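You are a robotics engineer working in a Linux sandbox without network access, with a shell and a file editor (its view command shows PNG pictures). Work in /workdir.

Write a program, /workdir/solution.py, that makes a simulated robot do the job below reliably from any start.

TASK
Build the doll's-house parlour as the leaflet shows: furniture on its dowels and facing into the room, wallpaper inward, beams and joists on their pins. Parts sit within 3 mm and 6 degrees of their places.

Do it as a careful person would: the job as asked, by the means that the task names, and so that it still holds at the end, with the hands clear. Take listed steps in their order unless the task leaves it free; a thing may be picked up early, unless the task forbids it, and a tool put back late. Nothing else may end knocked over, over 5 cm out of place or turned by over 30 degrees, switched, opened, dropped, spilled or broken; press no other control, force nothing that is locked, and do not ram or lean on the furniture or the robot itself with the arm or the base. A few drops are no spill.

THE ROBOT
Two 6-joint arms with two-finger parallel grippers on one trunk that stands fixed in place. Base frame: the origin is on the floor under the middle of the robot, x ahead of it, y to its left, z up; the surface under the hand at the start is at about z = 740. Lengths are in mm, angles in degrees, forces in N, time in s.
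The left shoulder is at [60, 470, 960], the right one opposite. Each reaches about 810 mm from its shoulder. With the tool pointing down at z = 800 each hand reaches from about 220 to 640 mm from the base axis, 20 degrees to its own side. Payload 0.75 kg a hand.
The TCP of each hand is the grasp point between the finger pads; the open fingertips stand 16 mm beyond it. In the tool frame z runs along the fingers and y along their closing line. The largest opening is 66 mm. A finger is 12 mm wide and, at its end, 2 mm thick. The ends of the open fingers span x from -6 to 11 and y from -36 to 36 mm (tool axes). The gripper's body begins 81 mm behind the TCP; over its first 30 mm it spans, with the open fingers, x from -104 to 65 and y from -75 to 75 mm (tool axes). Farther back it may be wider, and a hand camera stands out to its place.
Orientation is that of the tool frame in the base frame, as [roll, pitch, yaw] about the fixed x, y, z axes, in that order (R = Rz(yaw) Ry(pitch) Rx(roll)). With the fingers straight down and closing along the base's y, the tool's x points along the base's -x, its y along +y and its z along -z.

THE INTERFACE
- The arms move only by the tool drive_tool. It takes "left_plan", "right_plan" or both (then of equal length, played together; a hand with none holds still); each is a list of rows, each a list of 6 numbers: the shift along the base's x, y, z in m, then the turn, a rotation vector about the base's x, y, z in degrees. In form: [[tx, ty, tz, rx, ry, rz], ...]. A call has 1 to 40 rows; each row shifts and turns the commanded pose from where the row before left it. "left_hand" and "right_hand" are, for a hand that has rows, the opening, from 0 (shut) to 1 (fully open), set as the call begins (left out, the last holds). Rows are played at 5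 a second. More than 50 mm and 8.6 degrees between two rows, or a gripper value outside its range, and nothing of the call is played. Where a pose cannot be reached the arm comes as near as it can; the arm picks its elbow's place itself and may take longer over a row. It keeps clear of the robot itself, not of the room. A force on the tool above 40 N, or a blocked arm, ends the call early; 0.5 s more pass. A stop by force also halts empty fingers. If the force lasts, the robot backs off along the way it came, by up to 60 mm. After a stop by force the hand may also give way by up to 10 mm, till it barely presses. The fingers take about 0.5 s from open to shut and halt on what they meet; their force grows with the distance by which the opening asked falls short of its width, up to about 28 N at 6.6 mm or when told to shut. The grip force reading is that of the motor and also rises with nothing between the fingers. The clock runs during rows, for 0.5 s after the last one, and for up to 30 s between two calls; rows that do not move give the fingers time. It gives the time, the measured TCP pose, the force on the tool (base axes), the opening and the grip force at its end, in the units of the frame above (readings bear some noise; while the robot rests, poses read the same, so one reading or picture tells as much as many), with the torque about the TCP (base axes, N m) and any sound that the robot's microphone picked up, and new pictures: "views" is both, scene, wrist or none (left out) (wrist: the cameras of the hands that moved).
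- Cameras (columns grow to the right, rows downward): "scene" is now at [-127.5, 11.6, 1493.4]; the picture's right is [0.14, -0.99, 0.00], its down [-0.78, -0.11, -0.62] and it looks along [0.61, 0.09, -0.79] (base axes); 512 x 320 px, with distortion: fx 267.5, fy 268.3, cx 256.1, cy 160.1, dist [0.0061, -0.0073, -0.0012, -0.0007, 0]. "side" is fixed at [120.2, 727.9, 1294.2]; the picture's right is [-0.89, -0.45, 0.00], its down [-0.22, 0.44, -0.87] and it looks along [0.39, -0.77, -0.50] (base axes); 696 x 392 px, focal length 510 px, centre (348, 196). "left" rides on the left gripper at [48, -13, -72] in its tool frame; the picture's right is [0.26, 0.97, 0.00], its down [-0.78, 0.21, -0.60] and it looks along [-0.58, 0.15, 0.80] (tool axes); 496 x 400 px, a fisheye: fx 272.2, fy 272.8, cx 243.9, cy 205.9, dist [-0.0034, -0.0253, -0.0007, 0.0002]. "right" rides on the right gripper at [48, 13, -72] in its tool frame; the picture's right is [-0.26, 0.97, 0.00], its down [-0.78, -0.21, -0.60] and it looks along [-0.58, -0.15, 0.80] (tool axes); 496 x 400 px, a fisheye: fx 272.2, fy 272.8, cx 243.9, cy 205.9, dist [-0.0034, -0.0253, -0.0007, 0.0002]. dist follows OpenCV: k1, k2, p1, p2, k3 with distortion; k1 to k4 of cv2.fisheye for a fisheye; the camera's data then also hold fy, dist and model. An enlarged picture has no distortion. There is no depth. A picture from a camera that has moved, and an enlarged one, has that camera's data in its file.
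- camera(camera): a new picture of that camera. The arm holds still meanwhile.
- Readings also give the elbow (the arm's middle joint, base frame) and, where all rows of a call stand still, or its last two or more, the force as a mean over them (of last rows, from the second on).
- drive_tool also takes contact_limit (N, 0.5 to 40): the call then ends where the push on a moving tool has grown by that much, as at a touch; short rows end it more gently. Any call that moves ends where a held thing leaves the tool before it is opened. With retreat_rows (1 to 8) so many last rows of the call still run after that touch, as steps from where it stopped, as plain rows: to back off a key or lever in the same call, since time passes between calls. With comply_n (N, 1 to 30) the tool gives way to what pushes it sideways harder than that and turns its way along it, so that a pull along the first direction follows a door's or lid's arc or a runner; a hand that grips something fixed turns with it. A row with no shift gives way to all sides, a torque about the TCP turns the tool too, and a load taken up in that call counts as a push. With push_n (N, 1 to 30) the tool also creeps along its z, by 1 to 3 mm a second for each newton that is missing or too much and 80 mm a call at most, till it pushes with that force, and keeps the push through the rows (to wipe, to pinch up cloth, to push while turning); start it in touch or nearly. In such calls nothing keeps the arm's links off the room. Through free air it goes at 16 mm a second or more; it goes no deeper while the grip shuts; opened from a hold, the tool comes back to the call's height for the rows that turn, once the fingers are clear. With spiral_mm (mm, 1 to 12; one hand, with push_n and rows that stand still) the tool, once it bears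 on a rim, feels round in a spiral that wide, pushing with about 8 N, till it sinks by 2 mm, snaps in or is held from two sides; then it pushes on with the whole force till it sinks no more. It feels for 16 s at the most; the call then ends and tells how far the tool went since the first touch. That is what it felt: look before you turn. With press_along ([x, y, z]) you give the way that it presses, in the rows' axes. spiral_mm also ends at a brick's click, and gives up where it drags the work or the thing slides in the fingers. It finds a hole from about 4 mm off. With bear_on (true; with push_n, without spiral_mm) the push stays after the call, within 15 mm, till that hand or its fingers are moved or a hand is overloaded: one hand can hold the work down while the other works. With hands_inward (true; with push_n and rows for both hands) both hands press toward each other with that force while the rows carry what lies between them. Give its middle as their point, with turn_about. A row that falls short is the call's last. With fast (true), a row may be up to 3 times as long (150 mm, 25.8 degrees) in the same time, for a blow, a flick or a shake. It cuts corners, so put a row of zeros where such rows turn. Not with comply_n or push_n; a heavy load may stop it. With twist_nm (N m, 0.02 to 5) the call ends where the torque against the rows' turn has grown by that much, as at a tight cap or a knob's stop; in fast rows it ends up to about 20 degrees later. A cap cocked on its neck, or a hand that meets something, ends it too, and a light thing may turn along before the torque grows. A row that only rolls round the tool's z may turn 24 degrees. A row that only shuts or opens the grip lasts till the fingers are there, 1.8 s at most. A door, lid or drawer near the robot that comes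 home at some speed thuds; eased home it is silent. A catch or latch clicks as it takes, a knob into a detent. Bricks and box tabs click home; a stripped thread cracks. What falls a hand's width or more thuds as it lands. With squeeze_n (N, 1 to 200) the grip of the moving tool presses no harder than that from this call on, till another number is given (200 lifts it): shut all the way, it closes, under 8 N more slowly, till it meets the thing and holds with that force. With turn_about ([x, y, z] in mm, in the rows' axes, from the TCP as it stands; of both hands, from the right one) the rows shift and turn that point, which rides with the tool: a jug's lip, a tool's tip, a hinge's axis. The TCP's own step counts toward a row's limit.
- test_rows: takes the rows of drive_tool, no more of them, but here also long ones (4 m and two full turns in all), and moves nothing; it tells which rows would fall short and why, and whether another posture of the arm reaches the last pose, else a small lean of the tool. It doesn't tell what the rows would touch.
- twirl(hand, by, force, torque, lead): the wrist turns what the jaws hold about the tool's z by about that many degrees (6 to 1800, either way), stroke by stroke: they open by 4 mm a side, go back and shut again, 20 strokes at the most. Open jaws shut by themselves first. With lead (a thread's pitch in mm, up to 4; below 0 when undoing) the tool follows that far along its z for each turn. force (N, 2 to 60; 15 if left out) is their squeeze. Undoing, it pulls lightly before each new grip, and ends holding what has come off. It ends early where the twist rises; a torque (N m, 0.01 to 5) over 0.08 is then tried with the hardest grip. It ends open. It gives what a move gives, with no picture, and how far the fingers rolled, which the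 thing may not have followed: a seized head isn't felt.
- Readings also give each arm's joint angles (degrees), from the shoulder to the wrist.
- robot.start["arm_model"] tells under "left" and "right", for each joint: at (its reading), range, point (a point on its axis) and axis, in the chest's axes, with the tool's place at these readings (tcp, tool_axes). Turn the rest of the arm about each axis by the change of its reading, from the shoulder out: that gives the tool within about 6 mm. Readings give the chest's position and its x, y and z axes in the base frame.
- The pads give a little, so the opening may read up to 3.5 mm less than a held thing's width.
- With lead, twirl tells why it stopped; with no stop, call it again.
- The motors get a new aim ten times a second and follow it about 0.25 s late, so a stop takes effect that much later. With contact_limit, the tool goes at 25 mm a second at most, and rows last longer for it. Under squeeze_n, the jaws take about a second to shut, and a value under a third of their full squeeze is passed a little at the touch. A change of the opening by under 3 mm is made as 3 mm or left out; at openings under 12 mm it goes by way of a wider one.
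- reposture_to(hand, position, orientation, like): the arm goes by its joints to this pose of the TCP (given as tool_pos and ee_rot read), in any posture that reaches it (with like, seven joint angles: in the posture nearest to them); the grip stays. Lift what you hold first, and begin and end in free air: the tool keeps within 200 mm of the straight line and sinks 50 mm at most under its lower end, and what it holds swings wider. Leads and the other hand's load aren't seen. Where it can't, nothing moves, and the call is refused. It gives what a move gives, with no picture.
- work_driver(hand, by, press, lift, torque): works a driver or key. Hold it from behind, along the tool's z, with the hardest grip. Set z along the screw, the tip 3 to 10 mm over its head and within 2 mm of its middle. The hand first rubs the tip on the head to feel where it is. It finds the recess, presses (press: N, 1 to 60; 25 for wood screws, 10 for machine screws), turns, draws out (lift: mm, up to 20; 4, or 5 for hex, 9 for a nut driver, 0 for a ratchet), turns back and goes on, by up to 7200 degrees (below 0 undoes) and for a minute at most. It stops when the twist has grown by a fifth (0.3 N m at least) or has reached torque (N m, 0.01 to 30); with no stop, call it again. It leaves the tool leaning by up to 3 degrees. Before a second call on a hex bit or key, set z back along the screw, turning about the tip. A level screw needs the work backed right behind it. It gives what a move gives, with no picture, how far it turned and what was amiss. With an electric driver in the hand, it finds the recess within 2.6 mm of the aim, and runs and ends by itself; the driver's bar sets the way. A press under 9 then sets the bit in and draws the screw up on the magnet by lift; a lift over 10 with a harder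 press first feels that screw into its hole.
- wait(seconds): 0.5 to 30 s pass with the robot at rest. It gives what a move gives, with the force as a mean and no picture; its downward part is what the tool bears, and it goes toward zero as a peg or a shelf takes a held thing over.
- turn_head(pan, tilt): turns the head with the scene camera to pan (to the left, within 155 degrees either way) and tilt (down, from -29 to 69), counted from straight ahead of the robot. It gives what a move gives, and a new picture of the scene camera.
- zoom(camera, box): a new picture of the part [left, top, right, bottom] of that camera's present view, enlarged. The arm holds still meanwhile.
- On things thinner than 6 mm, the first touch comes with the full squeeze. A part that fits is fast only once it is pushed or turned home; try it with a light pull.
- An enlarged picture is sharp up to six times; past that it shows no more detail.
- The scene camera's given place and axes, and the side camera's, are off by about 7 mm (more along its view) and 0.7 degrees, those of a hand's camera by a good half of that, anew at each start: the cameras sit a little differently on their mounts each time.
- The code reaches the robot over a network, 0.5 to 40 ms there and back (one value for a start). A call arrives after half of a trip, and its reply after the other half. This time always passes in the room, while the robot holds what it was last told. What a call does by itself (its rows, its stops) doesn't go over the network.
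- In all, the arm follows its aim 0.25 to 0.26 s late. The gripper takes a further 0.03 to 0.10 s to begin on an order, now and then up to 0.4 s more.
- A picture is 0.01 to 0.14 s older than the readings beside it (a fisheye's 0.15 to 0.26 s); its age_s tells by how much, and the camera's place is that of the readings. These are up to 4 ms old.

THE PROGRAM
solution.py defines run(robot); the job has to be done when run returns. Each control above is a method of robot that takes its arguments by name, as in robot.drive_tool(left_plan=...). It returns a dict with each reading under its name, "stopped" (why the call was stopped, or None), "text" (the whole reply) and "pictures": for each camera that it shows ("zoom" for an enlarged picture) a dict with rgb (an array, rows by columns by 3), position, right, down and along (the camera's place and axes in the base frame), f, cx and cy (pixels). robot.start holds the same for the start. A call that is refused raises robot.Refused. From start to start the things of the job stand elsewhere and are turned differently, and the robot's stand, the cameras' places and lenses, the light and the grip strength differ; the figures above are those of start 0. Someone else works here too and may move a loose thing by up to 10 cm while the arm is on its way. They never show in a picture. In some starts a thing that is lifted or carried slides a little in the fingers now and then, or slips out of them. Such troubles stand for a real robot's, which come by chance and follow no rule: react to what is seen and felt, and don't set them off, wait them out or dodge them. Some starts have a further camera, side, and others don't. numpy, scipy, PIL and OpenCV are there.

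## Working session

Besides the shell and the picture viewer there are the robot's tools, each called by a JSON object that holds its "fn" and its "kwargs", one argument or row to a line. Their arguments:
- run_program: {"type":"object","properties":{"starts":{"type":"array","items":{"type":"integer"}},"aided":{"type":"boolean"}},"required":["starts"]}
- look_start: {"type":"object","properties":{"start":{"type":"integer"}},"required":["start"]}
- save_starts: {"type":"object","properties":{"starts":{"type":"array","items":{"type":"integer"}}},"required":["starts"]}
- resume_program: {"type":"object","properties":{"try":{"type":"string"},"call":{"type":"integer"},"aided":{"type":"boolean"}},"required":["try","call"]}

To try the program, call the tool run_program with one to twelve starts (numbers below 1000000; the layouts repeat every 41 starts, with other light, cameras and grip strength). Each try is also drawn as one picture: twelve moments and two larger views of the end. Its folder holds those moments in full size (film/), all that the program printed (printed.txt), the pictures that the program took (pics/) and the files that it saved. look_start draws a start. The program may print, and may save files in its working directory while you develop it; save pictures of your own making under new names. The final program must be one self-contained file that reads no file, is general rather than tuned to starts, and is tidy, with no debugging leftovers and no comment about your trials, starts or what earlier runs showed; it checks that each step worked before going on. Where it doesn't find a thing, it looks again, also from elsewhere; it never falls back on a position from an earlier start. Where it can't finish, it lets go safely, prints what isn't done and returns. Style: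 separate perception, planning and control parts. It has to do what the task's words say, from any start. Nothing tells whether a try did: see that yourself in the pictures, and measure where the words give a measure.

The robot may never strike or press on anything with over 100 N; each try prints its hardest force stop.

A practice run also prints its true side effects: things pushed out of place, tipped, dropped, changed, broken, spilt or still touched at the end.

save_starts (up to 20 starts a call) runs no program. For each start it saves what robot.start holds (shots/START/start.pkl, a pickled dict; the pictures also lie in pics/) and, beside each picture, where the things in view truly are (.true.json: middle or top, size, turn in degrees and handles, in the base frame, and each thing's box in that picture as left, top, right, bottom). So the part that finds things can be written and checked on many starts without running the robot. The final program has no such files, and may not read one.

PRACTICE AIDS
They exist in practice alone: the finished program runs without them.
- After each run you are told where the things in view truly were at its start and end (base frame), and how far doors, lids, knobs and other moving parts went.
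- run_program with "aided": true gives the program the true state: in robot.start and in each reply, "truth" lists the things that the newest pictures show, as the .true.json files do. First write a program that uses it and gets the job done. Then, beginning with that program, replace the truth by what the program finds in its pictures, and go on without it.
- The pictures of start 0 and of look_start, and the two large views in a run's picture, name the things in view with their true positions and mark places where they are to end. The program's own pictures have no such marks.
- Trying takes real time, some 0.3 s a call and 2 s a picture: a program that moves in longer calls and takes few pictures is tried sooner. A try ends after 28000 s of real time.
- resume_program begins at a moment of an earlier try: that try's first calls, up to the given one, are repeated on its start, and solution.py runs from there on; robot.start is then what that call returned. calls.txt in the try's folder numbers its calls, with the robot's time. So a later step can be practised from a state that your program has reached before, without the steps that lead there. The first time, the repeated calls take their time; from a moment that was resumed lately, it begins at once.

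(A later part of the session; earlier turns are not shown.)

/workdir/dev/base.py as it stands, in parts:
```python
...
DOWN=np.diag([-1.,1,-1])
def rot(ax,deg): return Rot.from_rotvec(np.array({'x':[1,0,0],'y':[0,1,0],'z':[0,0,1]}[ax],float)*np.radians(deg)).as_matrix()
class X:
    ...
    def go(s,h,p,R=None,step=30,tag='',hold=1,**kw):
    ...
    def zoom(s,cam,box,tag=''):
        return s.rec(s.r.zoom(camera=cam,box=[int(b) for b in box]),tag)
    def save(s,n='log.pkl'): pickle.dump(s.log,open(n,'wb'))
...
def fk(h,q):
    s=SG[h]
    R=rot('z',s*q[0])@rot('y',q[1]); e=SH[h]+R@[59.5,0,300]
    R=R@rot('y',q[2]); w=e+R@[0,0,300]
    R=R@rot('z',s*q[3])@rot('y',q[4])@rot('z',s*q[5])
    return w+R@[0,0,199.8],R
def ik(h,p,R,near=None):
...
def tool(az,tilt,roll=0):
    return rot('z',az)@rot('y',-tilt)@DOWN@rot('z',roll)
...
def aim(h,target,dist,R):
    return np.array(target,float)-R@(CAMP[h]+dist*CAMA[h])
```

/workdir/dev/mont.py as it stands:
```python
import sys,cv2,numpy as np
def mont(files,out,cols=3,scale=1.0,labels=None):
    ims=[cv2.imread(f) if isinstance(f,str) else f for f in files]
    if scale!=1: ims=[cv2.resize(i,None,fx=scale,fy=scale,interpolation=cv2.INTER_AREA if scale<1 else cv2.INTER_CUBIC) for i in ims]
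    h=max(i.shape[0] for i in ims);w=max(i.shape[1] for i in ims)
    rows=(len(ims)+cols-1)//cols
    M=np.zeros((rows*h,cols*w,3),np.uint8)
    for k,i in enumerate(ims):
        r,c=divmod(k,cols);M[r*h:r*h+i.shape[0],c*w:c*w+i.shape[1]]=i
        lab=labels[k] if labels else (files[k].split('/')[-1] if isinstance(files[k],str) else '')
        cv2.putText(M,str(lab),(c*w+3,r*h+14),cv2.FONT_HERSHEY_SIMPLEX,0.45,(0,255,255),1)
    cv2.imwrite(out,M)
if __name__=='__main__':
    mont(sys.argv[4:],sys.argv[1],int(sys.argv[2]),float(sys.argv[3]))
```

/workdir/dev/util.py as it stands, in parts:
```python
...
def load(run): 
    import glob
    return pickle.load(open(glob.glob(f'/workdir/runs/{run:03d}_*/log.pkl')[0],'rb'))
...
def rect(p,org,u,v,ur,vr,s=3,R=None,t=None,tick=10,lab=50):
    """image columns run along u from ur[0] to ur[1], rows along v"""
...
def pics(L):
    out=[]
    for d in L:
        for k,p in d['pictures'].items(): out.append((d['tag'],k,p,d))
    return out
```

{"fn": "run_program", "kwargs": {
  "starts": [0]
}}

```text
start 0: the program ran to its end; ended at 108 s after 83 calls; force stops 0; side effects: none; picture: runs/007_start0/film.png
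truly, at the start (base frame, mm): model fireplace middle [436.0, -81.0, 776.0], turned 46.0 degrees; model dresser middle [442.0, -399.0, 779.0], turned 26.0 degrees; model longcase clock middle [468.0, -332.0, 792.0], turned -90.0 degrees; round model table middle [380.0, -183.0, 766.0], turned -89.0 degrees; model armchair middle [444.0, -211.0, 772.0], turned -165.0 degrees; slotted corner post middle [415.0, 370.0, 819.0], turned -90.0 degrees; slotted corner post middle [415.0, 318.0, 819.0], turned -90.0 degrees; slotted corner post middle [415.0, 266.0, 819.0], turned -90.0 degrees; slotted corner post middle [415.0, 214.0, 819.0], turned -90.0 degrees; long wall panel middle [656.0, 292.0, 804.0], turned -90.0 degrees; window wall panel middle [587.0, 292.0, 804.0], turned -90.0 degrees; door wall panel middle [513.0, 292.0, 804.0], turned -90.0 degrees; long ceiling beam middle [662.0, -255.0, 767.0], turned -90.0 degrees; pale ceiling joist middle [566.0, -256.0, 762.0], turned -90.0 degrees; long ceiling beam middle [614.0, -255.0, 767.0], turned -90.0 degrees; pale ceiling joist middle [523.0, -255.0, 762.0], turned -90.0 degrees
truly, at the end (base frame, mm): model fireplace middle [436.0, -81.0, 776.0], turned 46.0 degrees; model dresser middle [442.0, -399.0, 779.0], turned 26.0 degrees; model longcase clock middle [468.0, -332.0, 792.0], turned -90.0 degrees; round model table middle [380.0, -183.0, 766.0], turned -89.0 degrees; model armchair middle [444.0, -211.0, 772.0], turned -165.0 degrees; slotted corner post middle [415.0, 370.0, 819.0], turned -90.0 degrees; slotted corner post middle [415.0, 318.0, 819.0], turned -90.0 degrees; slotted corner post middle [415.0, 266.0, 819.0], turned -90.0 degrees; slotted corner post middle [415.0, 214.0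, 819.0], turned -90.0 degrees; long wall panel middle [656.0, 292.0, 804.0], turned -90.0 degrees; window wall panel middle [587.0, 292.0, 804.0], turned -90.0 degrees; door wall panel middle [513.0, 292.0, 804.0], turned -90.0 degrees; long ceiling beam middle [662.0, -255.0, 767.0], turned -90.0 degrees; pale ceiling joist middle [566.0, -256.0, 762.0], turned -90.0 degrees; long ceiling beam middle [614.0, -255.0, 767.0], turned -90.0 degrees; pale ceiling joist middle [523.0, -255.0, 762.0], turned -90.0 degrees
1  950. ] err [-4.8 -1.  -8. ] rerr [-0.4  3.2  0.6] F [-0.5, -1.0, -2.1] 
 right cmd [ 525.8 -263.6  950. ] err [-1.5 -3.3 -0.2] rerr [-1.   2.3 -0.9] F [-5.2, -1.4, -0.4] 
chair right cmd [ 525.8 -263.6  876.1] err [-0.1 -2.8  3.8] rerr [-1.   1.6 -0.7] F [1.0, -0.8, 0.9] 
chair [ 45.  38.  68.  -5.  76. 117.]
 right cmd [ 525.8 -263.6  950. ] err [ -1.3  -1.9 -13.6] rerr [-1.7  3.5  0. ] F [0.6, 1.0, -1.8] 
 right cmd [ 431.8 -114.5  950. ] err [ 60.7 -96.1  -9.3] rerr [ -3.5   0.4 -84.1] F [2.2, 1.5, -0.5] 
chair right cmd [ 431.8 -114.5  876.1] err [ 61.7 -95.6   4.1] rerr [ -1.8  -0.2 -83.9] F [0.0, 0.0, 1.3] 
dress [ 25. -12. 135.  -3.  48.  17.]
 right cmd [ 431.8 -114.5  950. ] err [ 59.6 -98.  -13.7] rerr [ -4.1   0.3 -83.9] F [1.5, 0.1, -1.9] 
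 right cmd [ 320.3 -360.8  950. ] err [171.3 148.4 -11.6] rerr [   2.7   -0.9 -163.9] F [3.1, 2.1, -0.2] 
dress right cmd [ 320.3 -360.8  908. ] err [171.9 149.4  -0.5] rerr [   4.6   -0.2 -163.8] F [2.0, 0.9, 0.6] 
dress [ -10.    9.  109.   11.   64. -105.]
 right cmd [ 320.3 -360.8  950. ] err [170.4 148.9 -10.8] rerr [   2.7   -0.9 -163.9] F [-1.2, -1.1, -1.6] 
 right cmd [ 427.5 -497.   950. ] err [ 63.4 285.  -10.6] rerr [ -2.4  -0.9 116.4] F [-0.3, 1.1, -0.8] 
dress right cmd [ 427.5 -497.   908. ] err [ 65.  285.5   0.4] rerr [ -3.4  -2.3 116.6] F [1.6, 1.3, 1.5] 
dress [   2.   42.   55.    4.   92. -158.]
 right cmd [ 427.5 -497.   950. ] err [ 63.9 284.8  -9.3] rerr [ -2.6  -0.9 116.4] F [-0.5, -1.4, -0.8] 
 right cmd [ 569.6 -436.   950. ] err [-77.7 224.1  -8. ] rerr [-1.4 -2.1 46.5] F [-1.1, -0.8, -1.6] 
dress right cmd [ 569.6 -436.   908. ] err [-74.7 226.2   3.3] rerr [-1.2 -3.7 46.6] F [0.1, -0.2, 1.5] 
dress [ 37.  23.  88. -10.  72. 110.]
 right cmd [ 569.6 -436.   950. ] err [-77.8 224.3 -11.9] rerr [-1.4 -1.9 46.5] F [-0.7, -0.1, -1.2] 
 right cmd [ 435.7 -231.6  950. ] err [ 54.8  24.  -11. ] rerr [  1.3  -2.9 -82.8] F [2.3, 1.1, -0.6] 
dress right cmd [ 435.7 -231.6  908. ] err [55.3 24.4 -0.6] rerr [  2.5  -3.2 -82.6] F [1.3, 0.2, 0.5] 
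table [ 35.   6. 137.  24.  21. -47.]
 right cmd [ 435.7 -231.6  950. ] err [ 53.6  23.3 -11.5] rerr [  1.   -2.8 -82.8] F [-0.6, 0.1, -1.7] 
 right cmd [ 318.3 -255.9  950. ] err [171.1  48.8 -11.4] rerr [-13.4  -9.  146.8] F [2.6, 1.0, 0.7] 
table right cmd [ 318.3 -255.9  825.4] err [171.4  49.3   4.8] rerr [-15.1 -11.  147. ] F [0.7, -0.8, 1.0] 
 right cmd [ 400. -300. 1000.] err [129.1  74.  -82.6] rerr [ 25.4   8.  175.4] F [-2.7, -0.3, 0.7]
```

View /workdir/v/m.png

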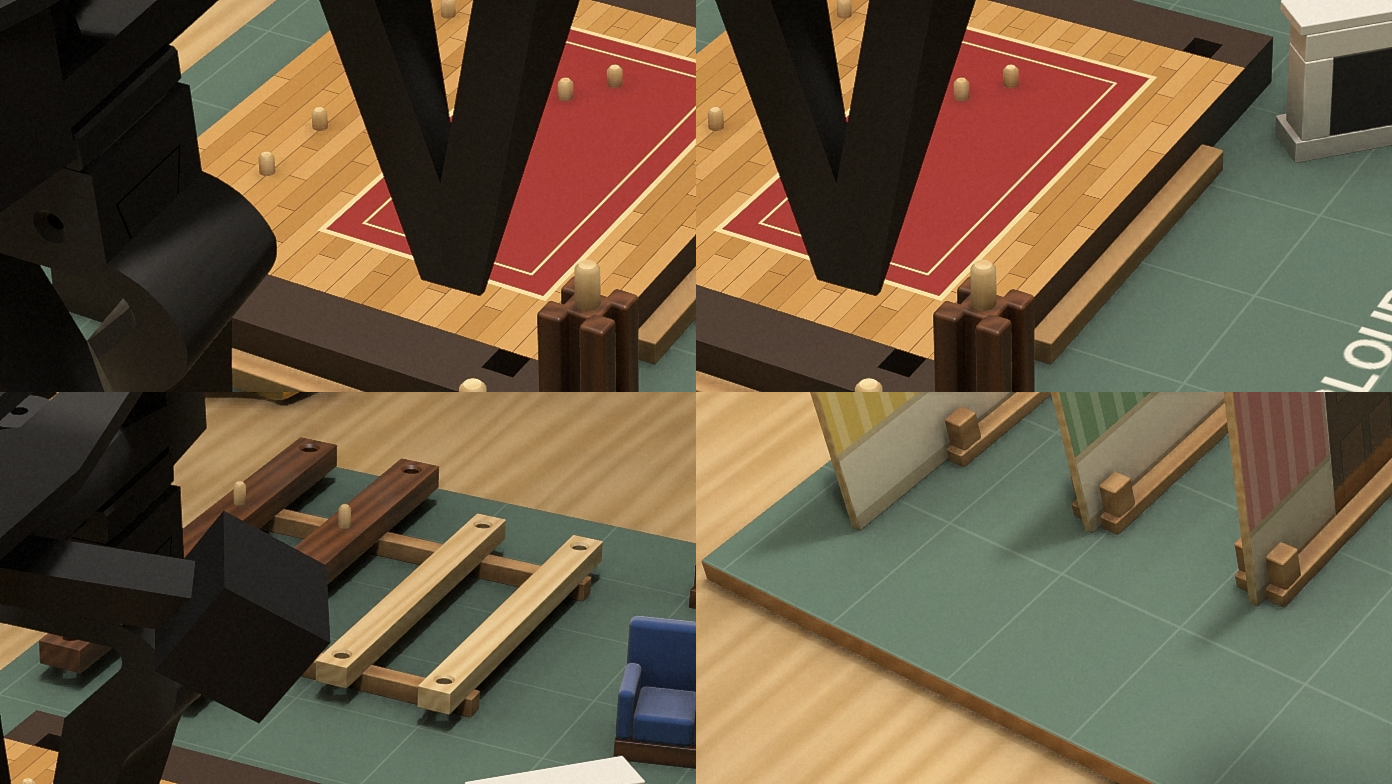

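```bash
cd /workdir; python3 - <<'E'
import sys;sys.path.insert(0,'/workdir/dev')
from util import *
from mont import mont
P=pics(load(7))
print([(i,t) for i,(t,k,p,d) in enumerate(P)])
g=lambda im:(255*(im/255.)**0.6).astype(np.uint8)
mont([g(p['rgb'][...,::-1]) for t,k,p,d in P if t=='grip'],'/workdir/v/m.png',2)
mont([g(P[i][2]['rgb'][...,::-1]) for i in (0,1,4,5,9,10)],'/workdir/v/m2.png',3)
for t,k,p,d in P:
    if t in('grip','fing'): print(t,d['left_tool_pos'],d['left_ee_rot'],d['left_opening'],d['right_opening'])
E
```

```text
[(0, 'fing'), (1, 'fingz'), (2, 'fing'), (3, 'fing'), (4, 'fing'), (5, 'fingz'), (6, 'fing'), (7, 'fing'), (8, 'fing'), (9, 'fingz'), (10, 'fing'), (11, 'fingz'), (12, 'fing'), (13, 'fing'), (14, 'fing'), (15, 'fingz'), (16, 'fing'), (17, 'fing'), (18, 'fing'), (19, 'fingz'), (20, 'grip'), (21, 'grip'), (22, 'grip'), (23, 'grip'), (24, 'fire'), (25, 'firez'), (26, 'fire'), (27, 'firez'), (28, 'fire'), (29, 'firez'), (30, 'chair'), (31, 'chairz'), (32, 'chair'), (33, 'chairz'), (34, 'chair'), (35, 'chairz'), (36, 'chair'), (37, 'chairz'), (38, 'dress'), (39, 'dressz'), (40, 'dress'), (41, 'dressz'), (42, 'dress'), (43, 'dressz'), (44, 'dress'), (45, 'dressz'), (46, 'table'), (47, 'tablez')]
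fing [427.3, 113.5, 898.7] [-179.9, -0.4, 179.9] 65.9 65.9
fing [427.4, 113.7, 898.8] [180.0, -0.4, 179.8] 50.0 65.9
fing [427.8, 113.4, 899.0] [179.9, -0.3, 179.8] 33.0 65.9
fing [428.1, 113.4, 899.0] [179.9, -0.2, 179.8] 16.0 65.9
fing [428.4, 113.6, 899.0] [179.8, -0.1, 179.8] 6.1 65.9
fing [429.0, 112.5, 898.9] [-179.9, 0.1, 179.8] 0.0 65.9
fing [428.3, 112.9, 898.7] [179.9, -0.2, 179.8] 65.9 65.9
fing [428.2, 112.8, 898.6] [179.9, -0.1, 179.8] 65.9 65.9
fing [428.2, 112.7, 898.5] [179.9, -0.1, 179.8] 65.9 50.0
fing [428.1, 112.6, 898.5] [179.9, -0.1, 179.8] 65.9 33.0
fing [428.2, 112.5, 898.5] [179.9, -0.1, 179.8] 65.9 16.0
fing [428.2, 112.5, 898.4] [179.9, -0.1, 179.8] 65.9 6.1
fing [428.2, 112.4, 898.4] [179.9, -0.1, 179.8] 65.9 0.0
fing [428.1, 112.2, 898.7] [179.9, -0.1, 179.8] 65.9 65.7
grip [399.3, 300.0, 998.3] [179.7, -0.2, -153.5] 65.9 65.7
grip [395.9, 299.3, 1000.5] [-178.3, -0.3, 117.2] 65.9 65.7
grip [397.4, 303.3, 1000.5] [-178.1, 1.4, 27.9] 65.9 65.7
grip [400.6, 301.6, 998.2] [179.7, -0.2, -152.8] 65.9 65.7
```

View /workdir/v/m.png

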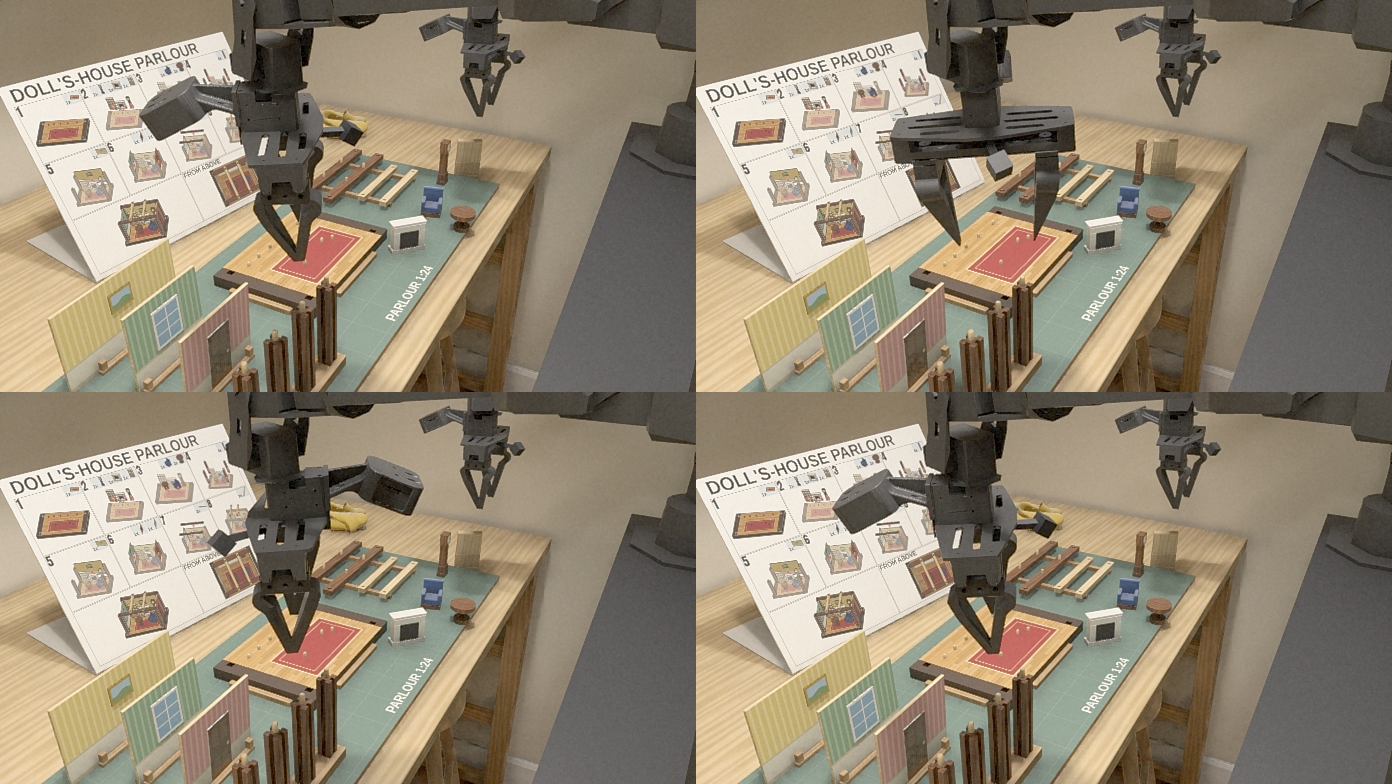

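View /workdir/v/m2.png

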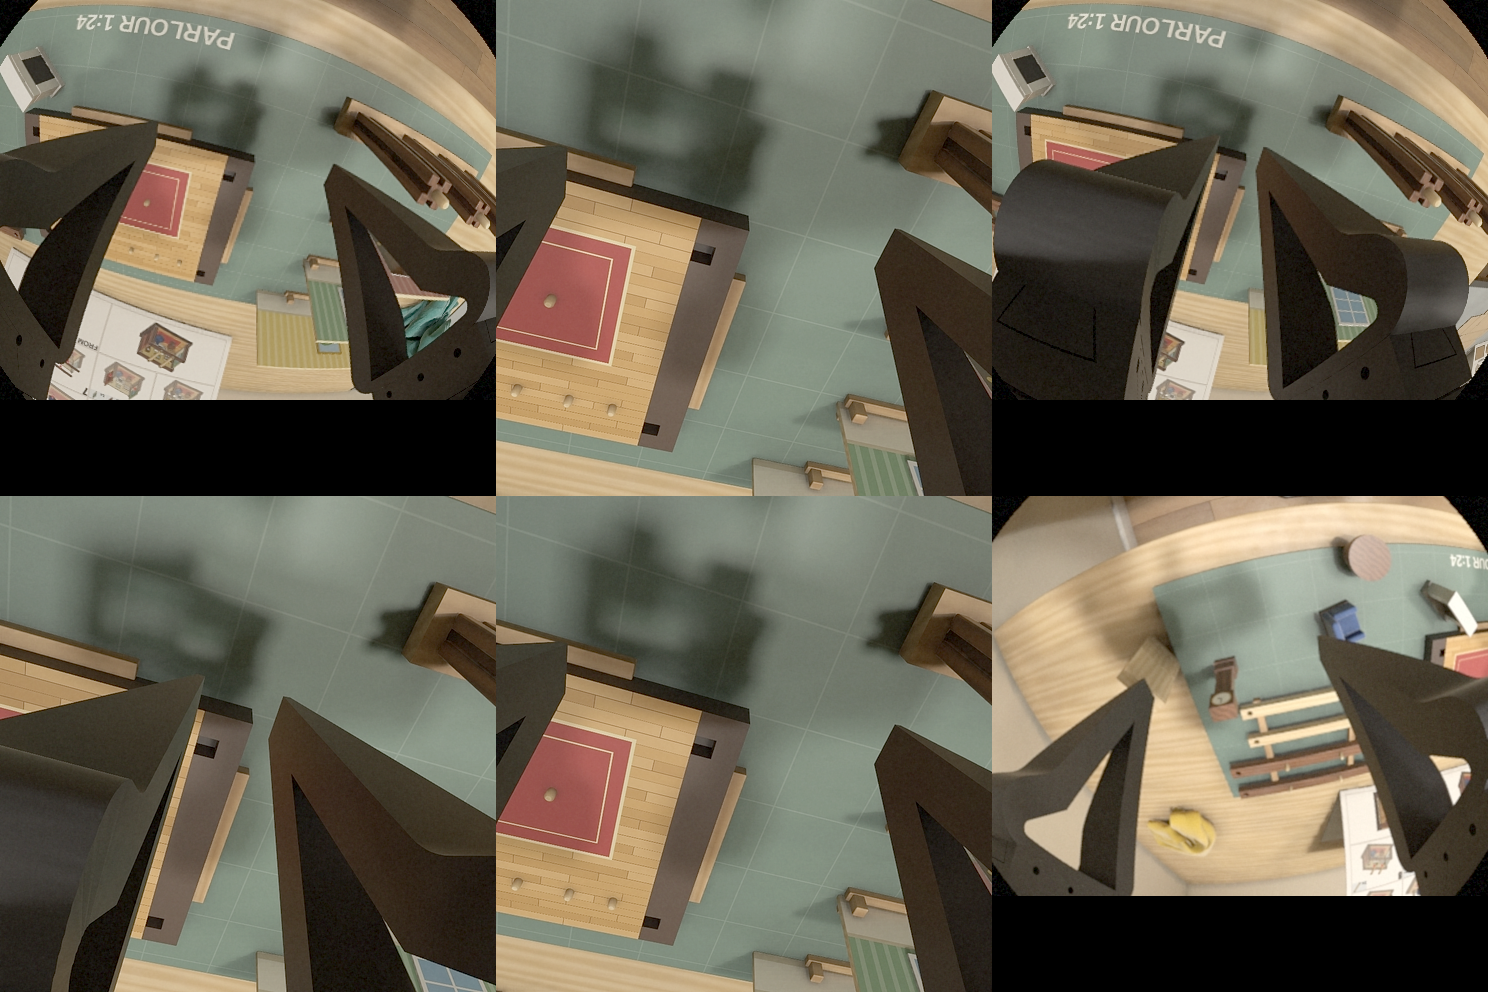

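```bash
cd /workdir; cat >> dev/base.py <<'E'
def goj(s,h,p,R,tag='',hold=1,**kw):
    p0,R0=s.cmd[h]; q0=ik(h,p0,R0); q1=ik(h,p,R)
    n=int(np.ceil(max(np.abs(q1-q0).max()/4,1)))
    rows=[];a,A=p0,R0
    for k in range(1,n+1):
        b,B=fk(h,q0+(q1-q0)*k/n)
        rv=Rot.from_matrix(B@A.T).as_rotvec(degrees=True);m=int(max(1,np.ceil(np.linalg.norm(b-a)/45),np.ceil(np.linalg.norm(rv)/8.4)))
        rows+=[list((b-a)/1000/m)+list(rv/m)]*m;a,A=b,B
    while rows:
        r=s.r.drive_tool(**{h+'_plan':rows[:40]}); rows=rows[40:]
        if 'reach' in r['text'] or r['stopped']: print(r['text'])
    s.cmd[h]=(a,A)
    return s.go(h,p,R,tag=tag,hold=hold,**kw)
X.goj=goj
E
cat > dev/e4.py <<'E'
def run(robot):
    x=X(robot)
    x.go('right',[330,-450,1040],DOWN); x.go('left',[330,450,1040],DOWN)
    S=robot.start['pictures']['side']
    p=np.array([440.,300,1000]); v=p+[0,0,40]-S['position']; az=np.degrees(np.arctan2(v[1],v[0])); el=np.degrees(np.arcsin(-v[2]/np.linalg.norm(v)))
    for roll in (0,90,180):
        R=tool(az,0)@np.eye(3); R=rot('z',az)@rot('y',el)@DOWN@rot('z',-roll)
        print(ik('left',p,R))
        x.goj('left',p,R,tag='g')
        def px(Xw):
            c=Xw-S['position'];return np.array([c@S['right'],c@S['down']])/(c@S['along'])*S['f']+[S['cx'],S['cy']]
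        c=px(p-R[:,2]*25); x.zoom('side',[c[0]-100,c[1]-56,c[0]+100,c[1]+56],'grip')
        c=px(p-R[:,2]*80); x.zoom('side',[c[0]-200,max(0,c[1]-130),c[0]+200,c[1]+110],'grip')
        if roll==0:
            x.go('left',p,R,hold=4,left_hand=0)
            c=px(p-R[:,2]*25); x.zoom('side',[c[0]-100,c[1]-56,c[0]+100,c[1]+56],'grip')
            x.go('left',p,R,hold=4,left_hand=1)
    x.goj('left',[330,450,1040],DOWN)
    def shot(h,target,dist,R,tag,zs=True):
        p=aim(h,target,dist,R); q=ik(h,p,R)
        up=ik(h,[p[0],p[1],max(p[2],930)],R)
        if q is None or up is None or up[2]<15 or abs(q[5])>170: print('skip',tag); return
        print(tag,np.round(q))
        p0,R0=x.cmd[h]
        x.go(h,[p0[0],p0[1],max(p0[2],930)],R0);x.goj(h,[p[0],p[1],max(p[2],930)],R)
        x.go(h,p,R,views='wrist',tag=tag,hold=2)
        if zs: x.zoom(h,[184,146,304,266],tag+'z')
    for az,t in ((-44,10),(40,15),(130,-5)):
        shot('right',[436,-81,776],220,tool(az,t),'fire')
    for az,t in ((-60,10),(10,15),(100,10),(170,0)):
        shot('right',[444,-211,772],230,tool(az,t),'chair')
    for az,t in ((-130,10),(-70,20),(0,20),(60,20),(116,20),(170,10)):
        shot('right',[455,-365,785],270,tool(az,t),'dress')
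    shot('right',[380,-183,766],220,tool(60,20),'table')
    x.save()
E
cat dev/base.py dev/e4.py > solution.py
```

```text
(no output)
```

{"fn": "run_program", "kwargs": {
  "starts": [0]
}}

```text
start 0: the program ran to its end; ended at 168 s after 91 calls; force stops 0; side effects: none; picture: runs/008_start0/film.png
truly, at the start (base frame, mm): model fireplace middle [436.0, -81.0, 776.0], turned 46.0 degrees; model dresser middle [442.0, -399.0, 779.0], turned 26.0 degrees; model longcase clock middle [468.0, -332.0, 792.0], turned -90.0 degrees; round model table middle [380.0, -183.0, 766.0], turned -89.0 degrees; model armchair middle [444.0, -211.0, 772.0], turned -165.0 degrees; slotted corner post middle [415.0, 370.0, 819.0], turned -90.0 degrees; slotted corner post middle [415.0, 318.0, 819.0], turned -90.0 degrees; slotted corner post middle [415.0, 266.0, 819.0], turned -90.0 degrees; slotted corner post middle [415.0, 214.0, 819.0], turned -90.0 degrees; long wall panel middle [656.0, 292.0, 804.0], turned -90.0 degrees; window wall panel middle [587.0, 292.0, 804.0], turned -90.0 degrees; door wall panel middle [513.0, 292.0, 804.0], turned -90.0 degrees; long ceiling beam middle [662.0, -255.0, 767.0], turned -90.0 degrees; pale ceiling joist middle [566.0, -256.0, 762.0], turned -90.0 degrees; long ceiling beam middle [614.0, -255.0, 767.0], turned -90.0 degrees; pale ceiling joist middle [523.0, -255.0, 762.0], turned -90.0 degrees
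truly, at the end (base frame, mm): model fireplace middle [436.0, -81.0, 776.0], turned 46.0 degrees; model dresser middle [442.0, -399.0, 779.0], turned 26.0 degrees; model longcase clock middle [468.0, -332.0, 792.0], turned -90.0 degrees; round model table middle [380.0, -183.0, 766.0], turned -89.0 degrees; model armchair middle [444.0, -211.0, 772.0], turned -165.0 degrees; slotted corner post middle [415.0, 370.0, 819.0], turned -90.0 degrees; slotted corner post middle [415.0, 318.0, 819.0], turned -90.0 degrees; slotted corner post middle [415.0, 266.0, 819.0], turned -90.0 degrees; slotted corner post middle [415.0, 214.0, 819.0], turned -90.0 degrees; long wall panel middle [656.0, 292.0, 804.0], turned -90.0 degrees; window wall panel middle [587.0, 292.0, 804.0], turned -90.0 degrees; door wall panel middle [513.0, 292.0, 804.0], turned -90.0 degrees; long ceiling beam middle [662.0, -255.0, 767.0], turned -90.0 degrees; pale ceiling joist middle [566.0, -256.0, 762.0], turned -90.0 degrees; long ceiling beam middle [614.0, -255.0, 767.0], turned -90.0 degrees; pale ceiling joist middle [523.0, -255.0, 762.0], turned -90.0 degrees
.2] rerr [-1.4  2.  -0.6] F [-5.3, -2.3, -0.3] 
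chair right cmd [ 524.4 -247.   884. ] err [-0.7 -2.   3. ] rerr [-1.1  1.4 -0.6] F [0.2, 0.2, 1.0] 
dress [ 22.  49.  42.  -5.  98. 152.]
 right cmd [ 524.4 -247.   930. ] err [ -3.9  -3.6 -15. ] rerr [-2.   3.4 -0.5] F [0.2, -0.3, -1.7] 
 right cmd [ 560.9 -281.6  930. ] err [-3.   2.5 -2.1] rerr [-1.4  1.1  0.7] F [-5.3, -2.0, -1.5] 
dress right cmd [ 560.9 -281.6  908. ] err [-3.3  2.3 -9.7] rerr [-1.7  1.7  0.6] F [5.0, 1.6, 1.0] 
dress [ 43.  29.  85. -19.  75. 119.]
 right cmd [ 560.9 -281.6  930. ] err [-4.9  2.1 -8.6] rerr [-1.7  1.7  0.2] F [-4.2, -1.3, -1.9] 
 right cmd [ 429.1 -213.4  930. ] err [-0.8 -1.7 -6.1] rerr [-1.4  0.1 -0.3] F [3.7, 3.4, -0.7] 
dress right cmd [ 429.1 -213.4  883.2] err [-2.2 -2.6  3.1] rerr [-0.9 -0.4  0.2] F [-1.0, -0.7, 1.2] 
dress [ 37. -13. 143. -21.  35.  53.]
 right cmd [ 429.1 -213.4  930. ] err [-4.2 -5.3 -9.5] rerr [-2.2  0.6 -0.3] F [-0.1, -0.1, -1.4] 
 right cmd [ 303.7 -337.5  930. ] err [-1.2  0.6  2.7] rerr [ 0.5 -0.   0.1] F [1.7, 1.4, 0.2] 
dress right cmd [ 303.7 -337.5  883.2] err [-0.4  0.9  4.6] rerr [ 0.7 -0.5  0.6] F [-0.3, 0.4, 1.9] 
dress [-15.  -4. 133.  26.  48. -93.]
 right cmd [ 303.7 -337.5  930. ] err [-4.4 -2.9 -3.2] rerr [-0.   0.5  0. ] F [0.0, 0.4, -1.9] 
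 right cmd [ 355.5 -482.3  930. ] err [-4.7  3.2  1.9] rerr [1.2 1.6 0.1] F [-1.5, 1.3, 0.2] 
dress right cmd [ 355.5 -482.3  883.2] err [-1.8  2.6  6.1] rerr [1.1 1.  0.1] F [0.4, 0.8, 1.8] 
dress [ -13.   30.   83.   16.   80. -133.]
 right cmd [ 355.5 -482.3  930. ] err [-6.5  2.9 -3.7] rerr [1.5 2.2 0.7] F [0.7, 0.4, -2.1] 
 right cmd [ 496.6 -513.   930. ] err [-4.2 -0.7 -0.1] rerr [ 0.4  2.2 -0.8] F [-3.7, 0.8, 0.3] 
dress right cmd [ 496.6 -513.   883.2] err [-1.2 -1.9  2.5] rerr [ 0.2  1.7 -0.7] F [0.8, -0.3, 1.4] 
dress [   5.   46.   48.    3.   96. -165.]
 right cmd [ 496.6 -513.   930. ] err [ -6.4  -0.6 -13.4] rerr [0.8 3.6 0.3] F [-0.2, -0.6, -1.4] 
 right cmd [ 580.2 -415.   930. ] err [-2.9 -0.9 -1.2] rerr [-1.   2.  -0.4] F [2.5, -0.1, 1.1] 
dress right cmd [ 580.2 -415.   908. ] err [-2.4 -0.8 -0.5] rerr [-1.   2.  -0.3] F [1.2, -0.1, -0.3] 
table [ 34.   2. 139.  23.  22. -47.]
 right cmd [ 580.2 -415.   930. ] err [-3.1 -0.7 -1.2] rerr [-1.   2.2 -0.2] F [-6.7, -0.4, -0.3] 
 right cmd [ 307.5 -268.6  930. ] err [-0.8 -2.4  2. ] rerr [0.4 1.3 0.3] F [2.9, 0.7, -0.3] 
table right cmd [ 307.5 -268.6  836.5] err [-0.7 -0.4  6.3] rerr [ 1.   0.8 -0.3] F [0.4, -0.6, 2.1]
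```

```bash
cd /workdir; python3 - <<'E'
import sys;sys.path.insert(0,'/workdir/dev')
from util import *
from mont import mont
P=pics(load(8))
print([(i,t) for i,(t,k,p,d) in enumerate(P)])
g=lambda im:(255*(im/255.)**0.6).astype(np.uint8)
mont([g(p['rgb'][...,::-1]) for t,k,p,d in P if t=='grip'][:6],'/workdir/v/m.png',2)
I=[i for i,(t,k,p,d) in enumerate(P) if t.endswith('z')]
mont([P[i][2]['rgb'][...,::-1] for i in I],'/workdir/v/m2.png',4,0.75,I)
E
```

```text
[(0, 'grip'), (1, 'grip'), (2, 'grip'), (3, 'grip'), (4, 'grip'), (5, 'grip'), (6, 'grip'), (7, 'fire'), (8, 'firez'), (9, 'fire'), (10, 'firez'), (11, 'fire'), (12, 'firez'), (13, 'chair'), (14, 'chairz'), (15, 'chair'), (16, 'chairz'), (17, 'chair'), (18, 'chairz'), (19, 'chair'), (20, 'chairz'), (21, 'dress'), (22, 'dressz'), (23, 'dress'), (24, 'dressz'), (25, 'dress'), (26, 'dressz'), (27, 'dress'), (28, 'dressz'), (29, 'dress'), (30, 'dressz'), (31, 'dress'), (32, 'dressz'), (33, 'table'), (34, 'tablez')]
```

View /workdir/v/m.png

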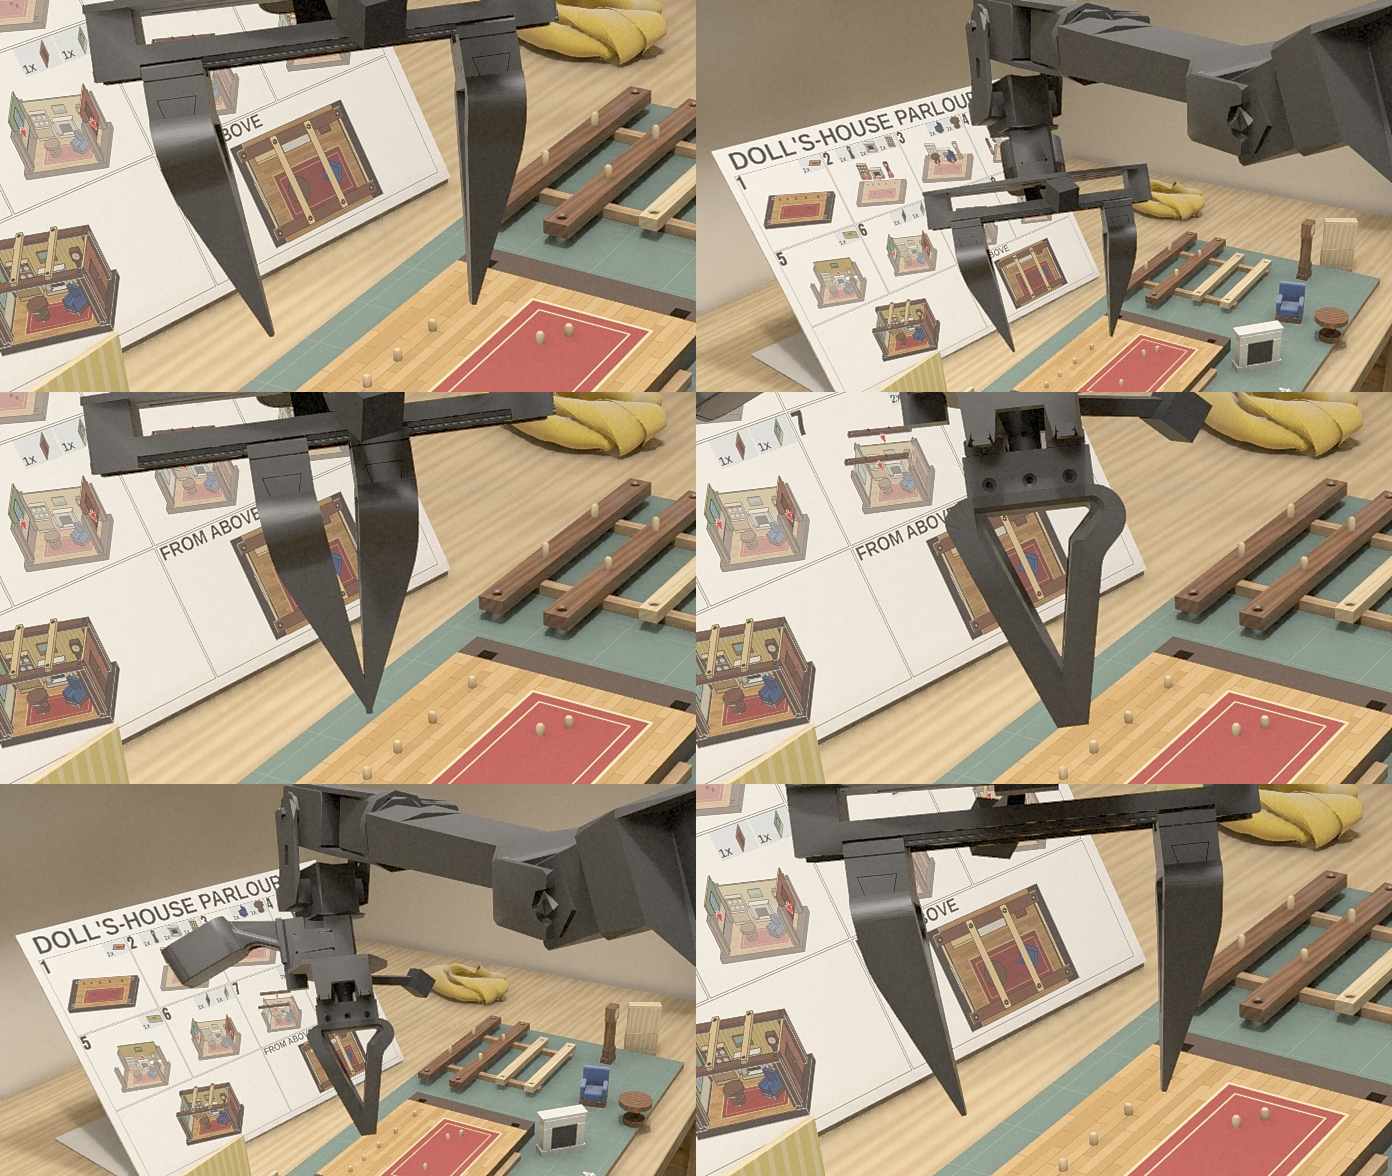

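View /workdir/v/m2.png

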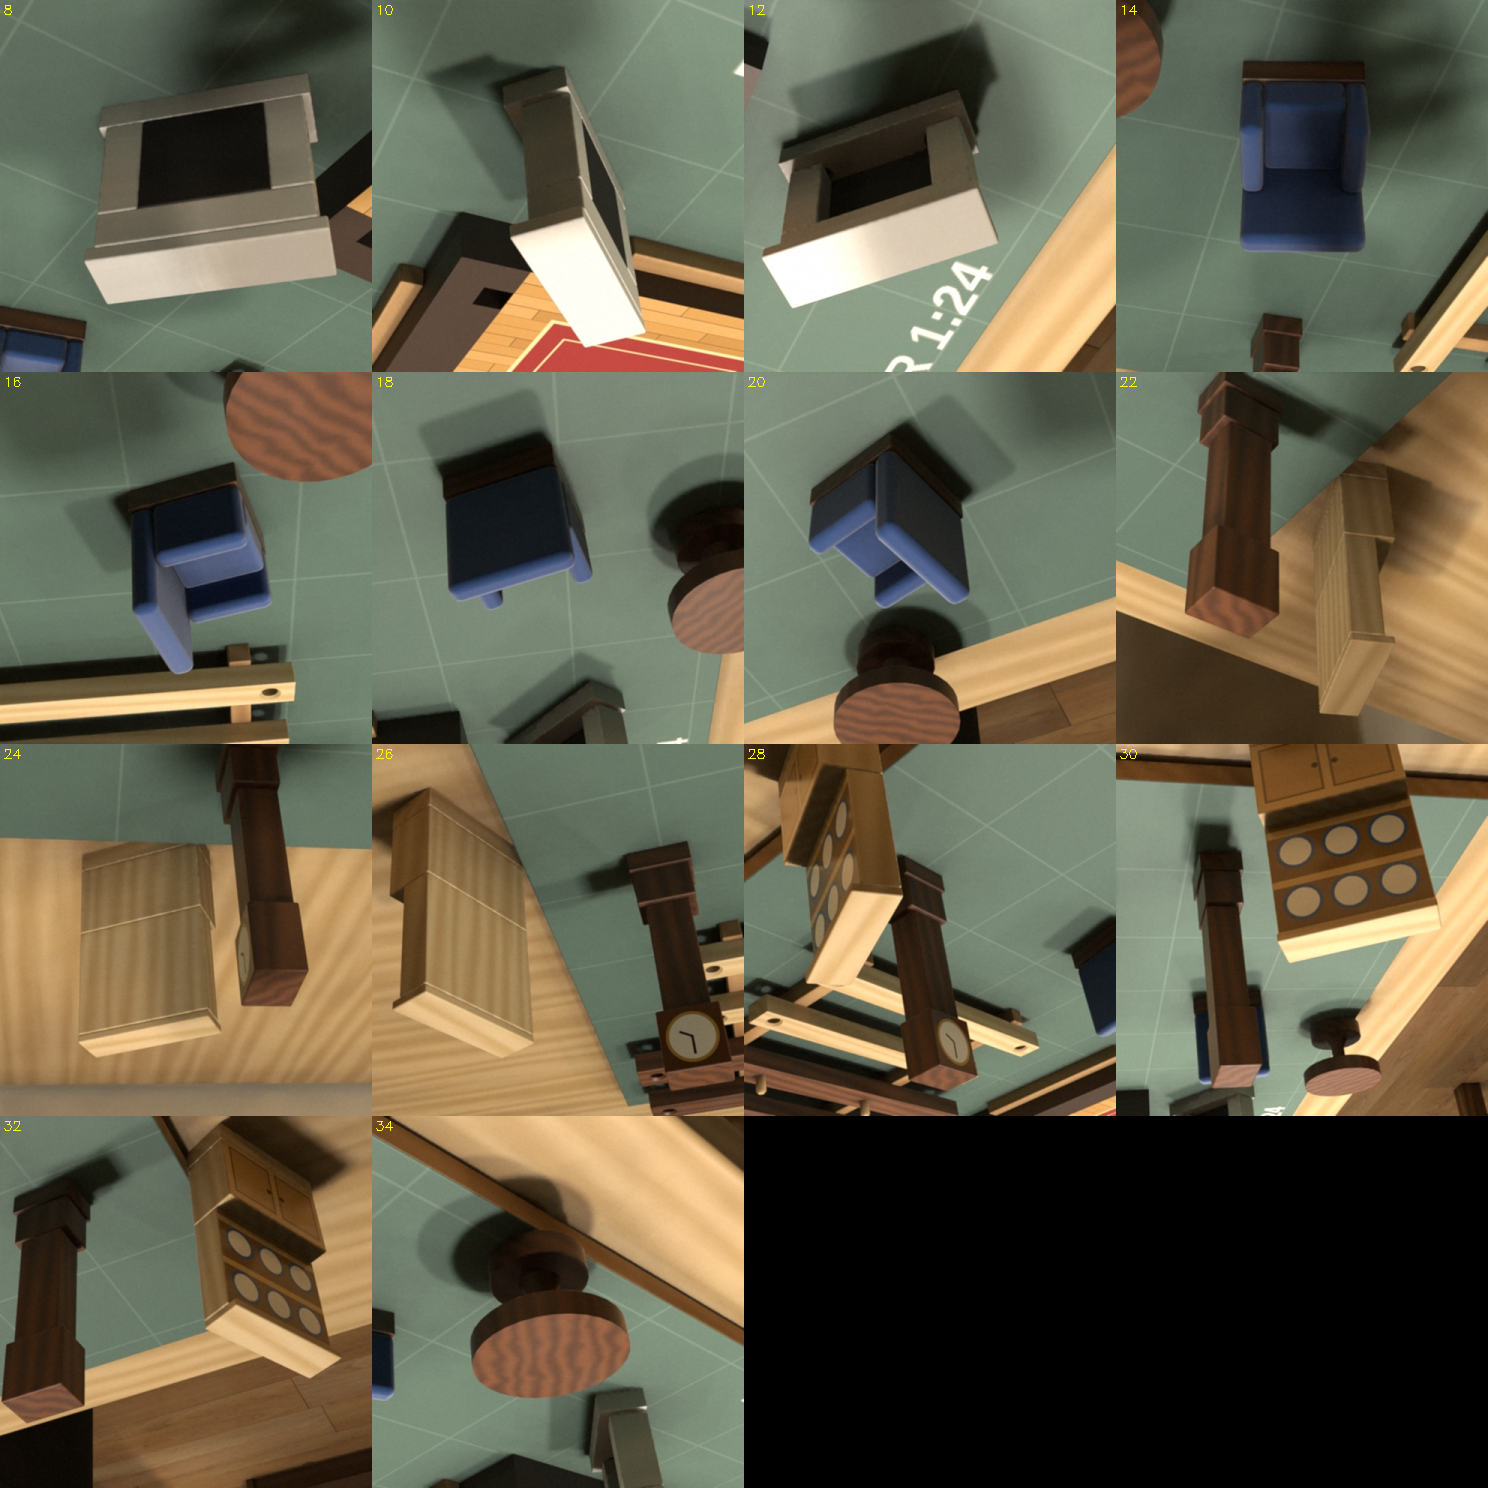

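```bash
cd /workdir; python3 - <<'E'
import sys;sys.path.insert(0,'/workdir/dev')
from util import *
from mont import mont
from scipy.spatial.transform import Rotation as Rot
P=pics(load(8))
g=lambda im:(255*(im/255.)**0.6).astype(np.uint8)
out=[]
for i,ax,off in ((2,1,0),(3,0,0),(1,1,0),(4,0,0)):
    t,k,p,d=P[i];R=Rot.from_euler('xyz',d['left_ee_rot'],degrees=True).as_matrix();o=np.array(d['left_tool_pos'])
    if i==3: o=o+R[:,1]*45*np.sign(R[:,1]@(p['position']-o))
    if i in(2,3): out.append(g(rect(p,o,R[:,ax],R[:,2],(-60,60),(-90,30),4.5,tick=5,lab=10)))
    else: out.append(g(rect(p,o,R[:,ax],R[:,2],(-130,130),(-230,30),2.2,tick=10,lab=50)))
mont(out,'/workdir/v/m.png',2)
E
```

```text
(no output)
```

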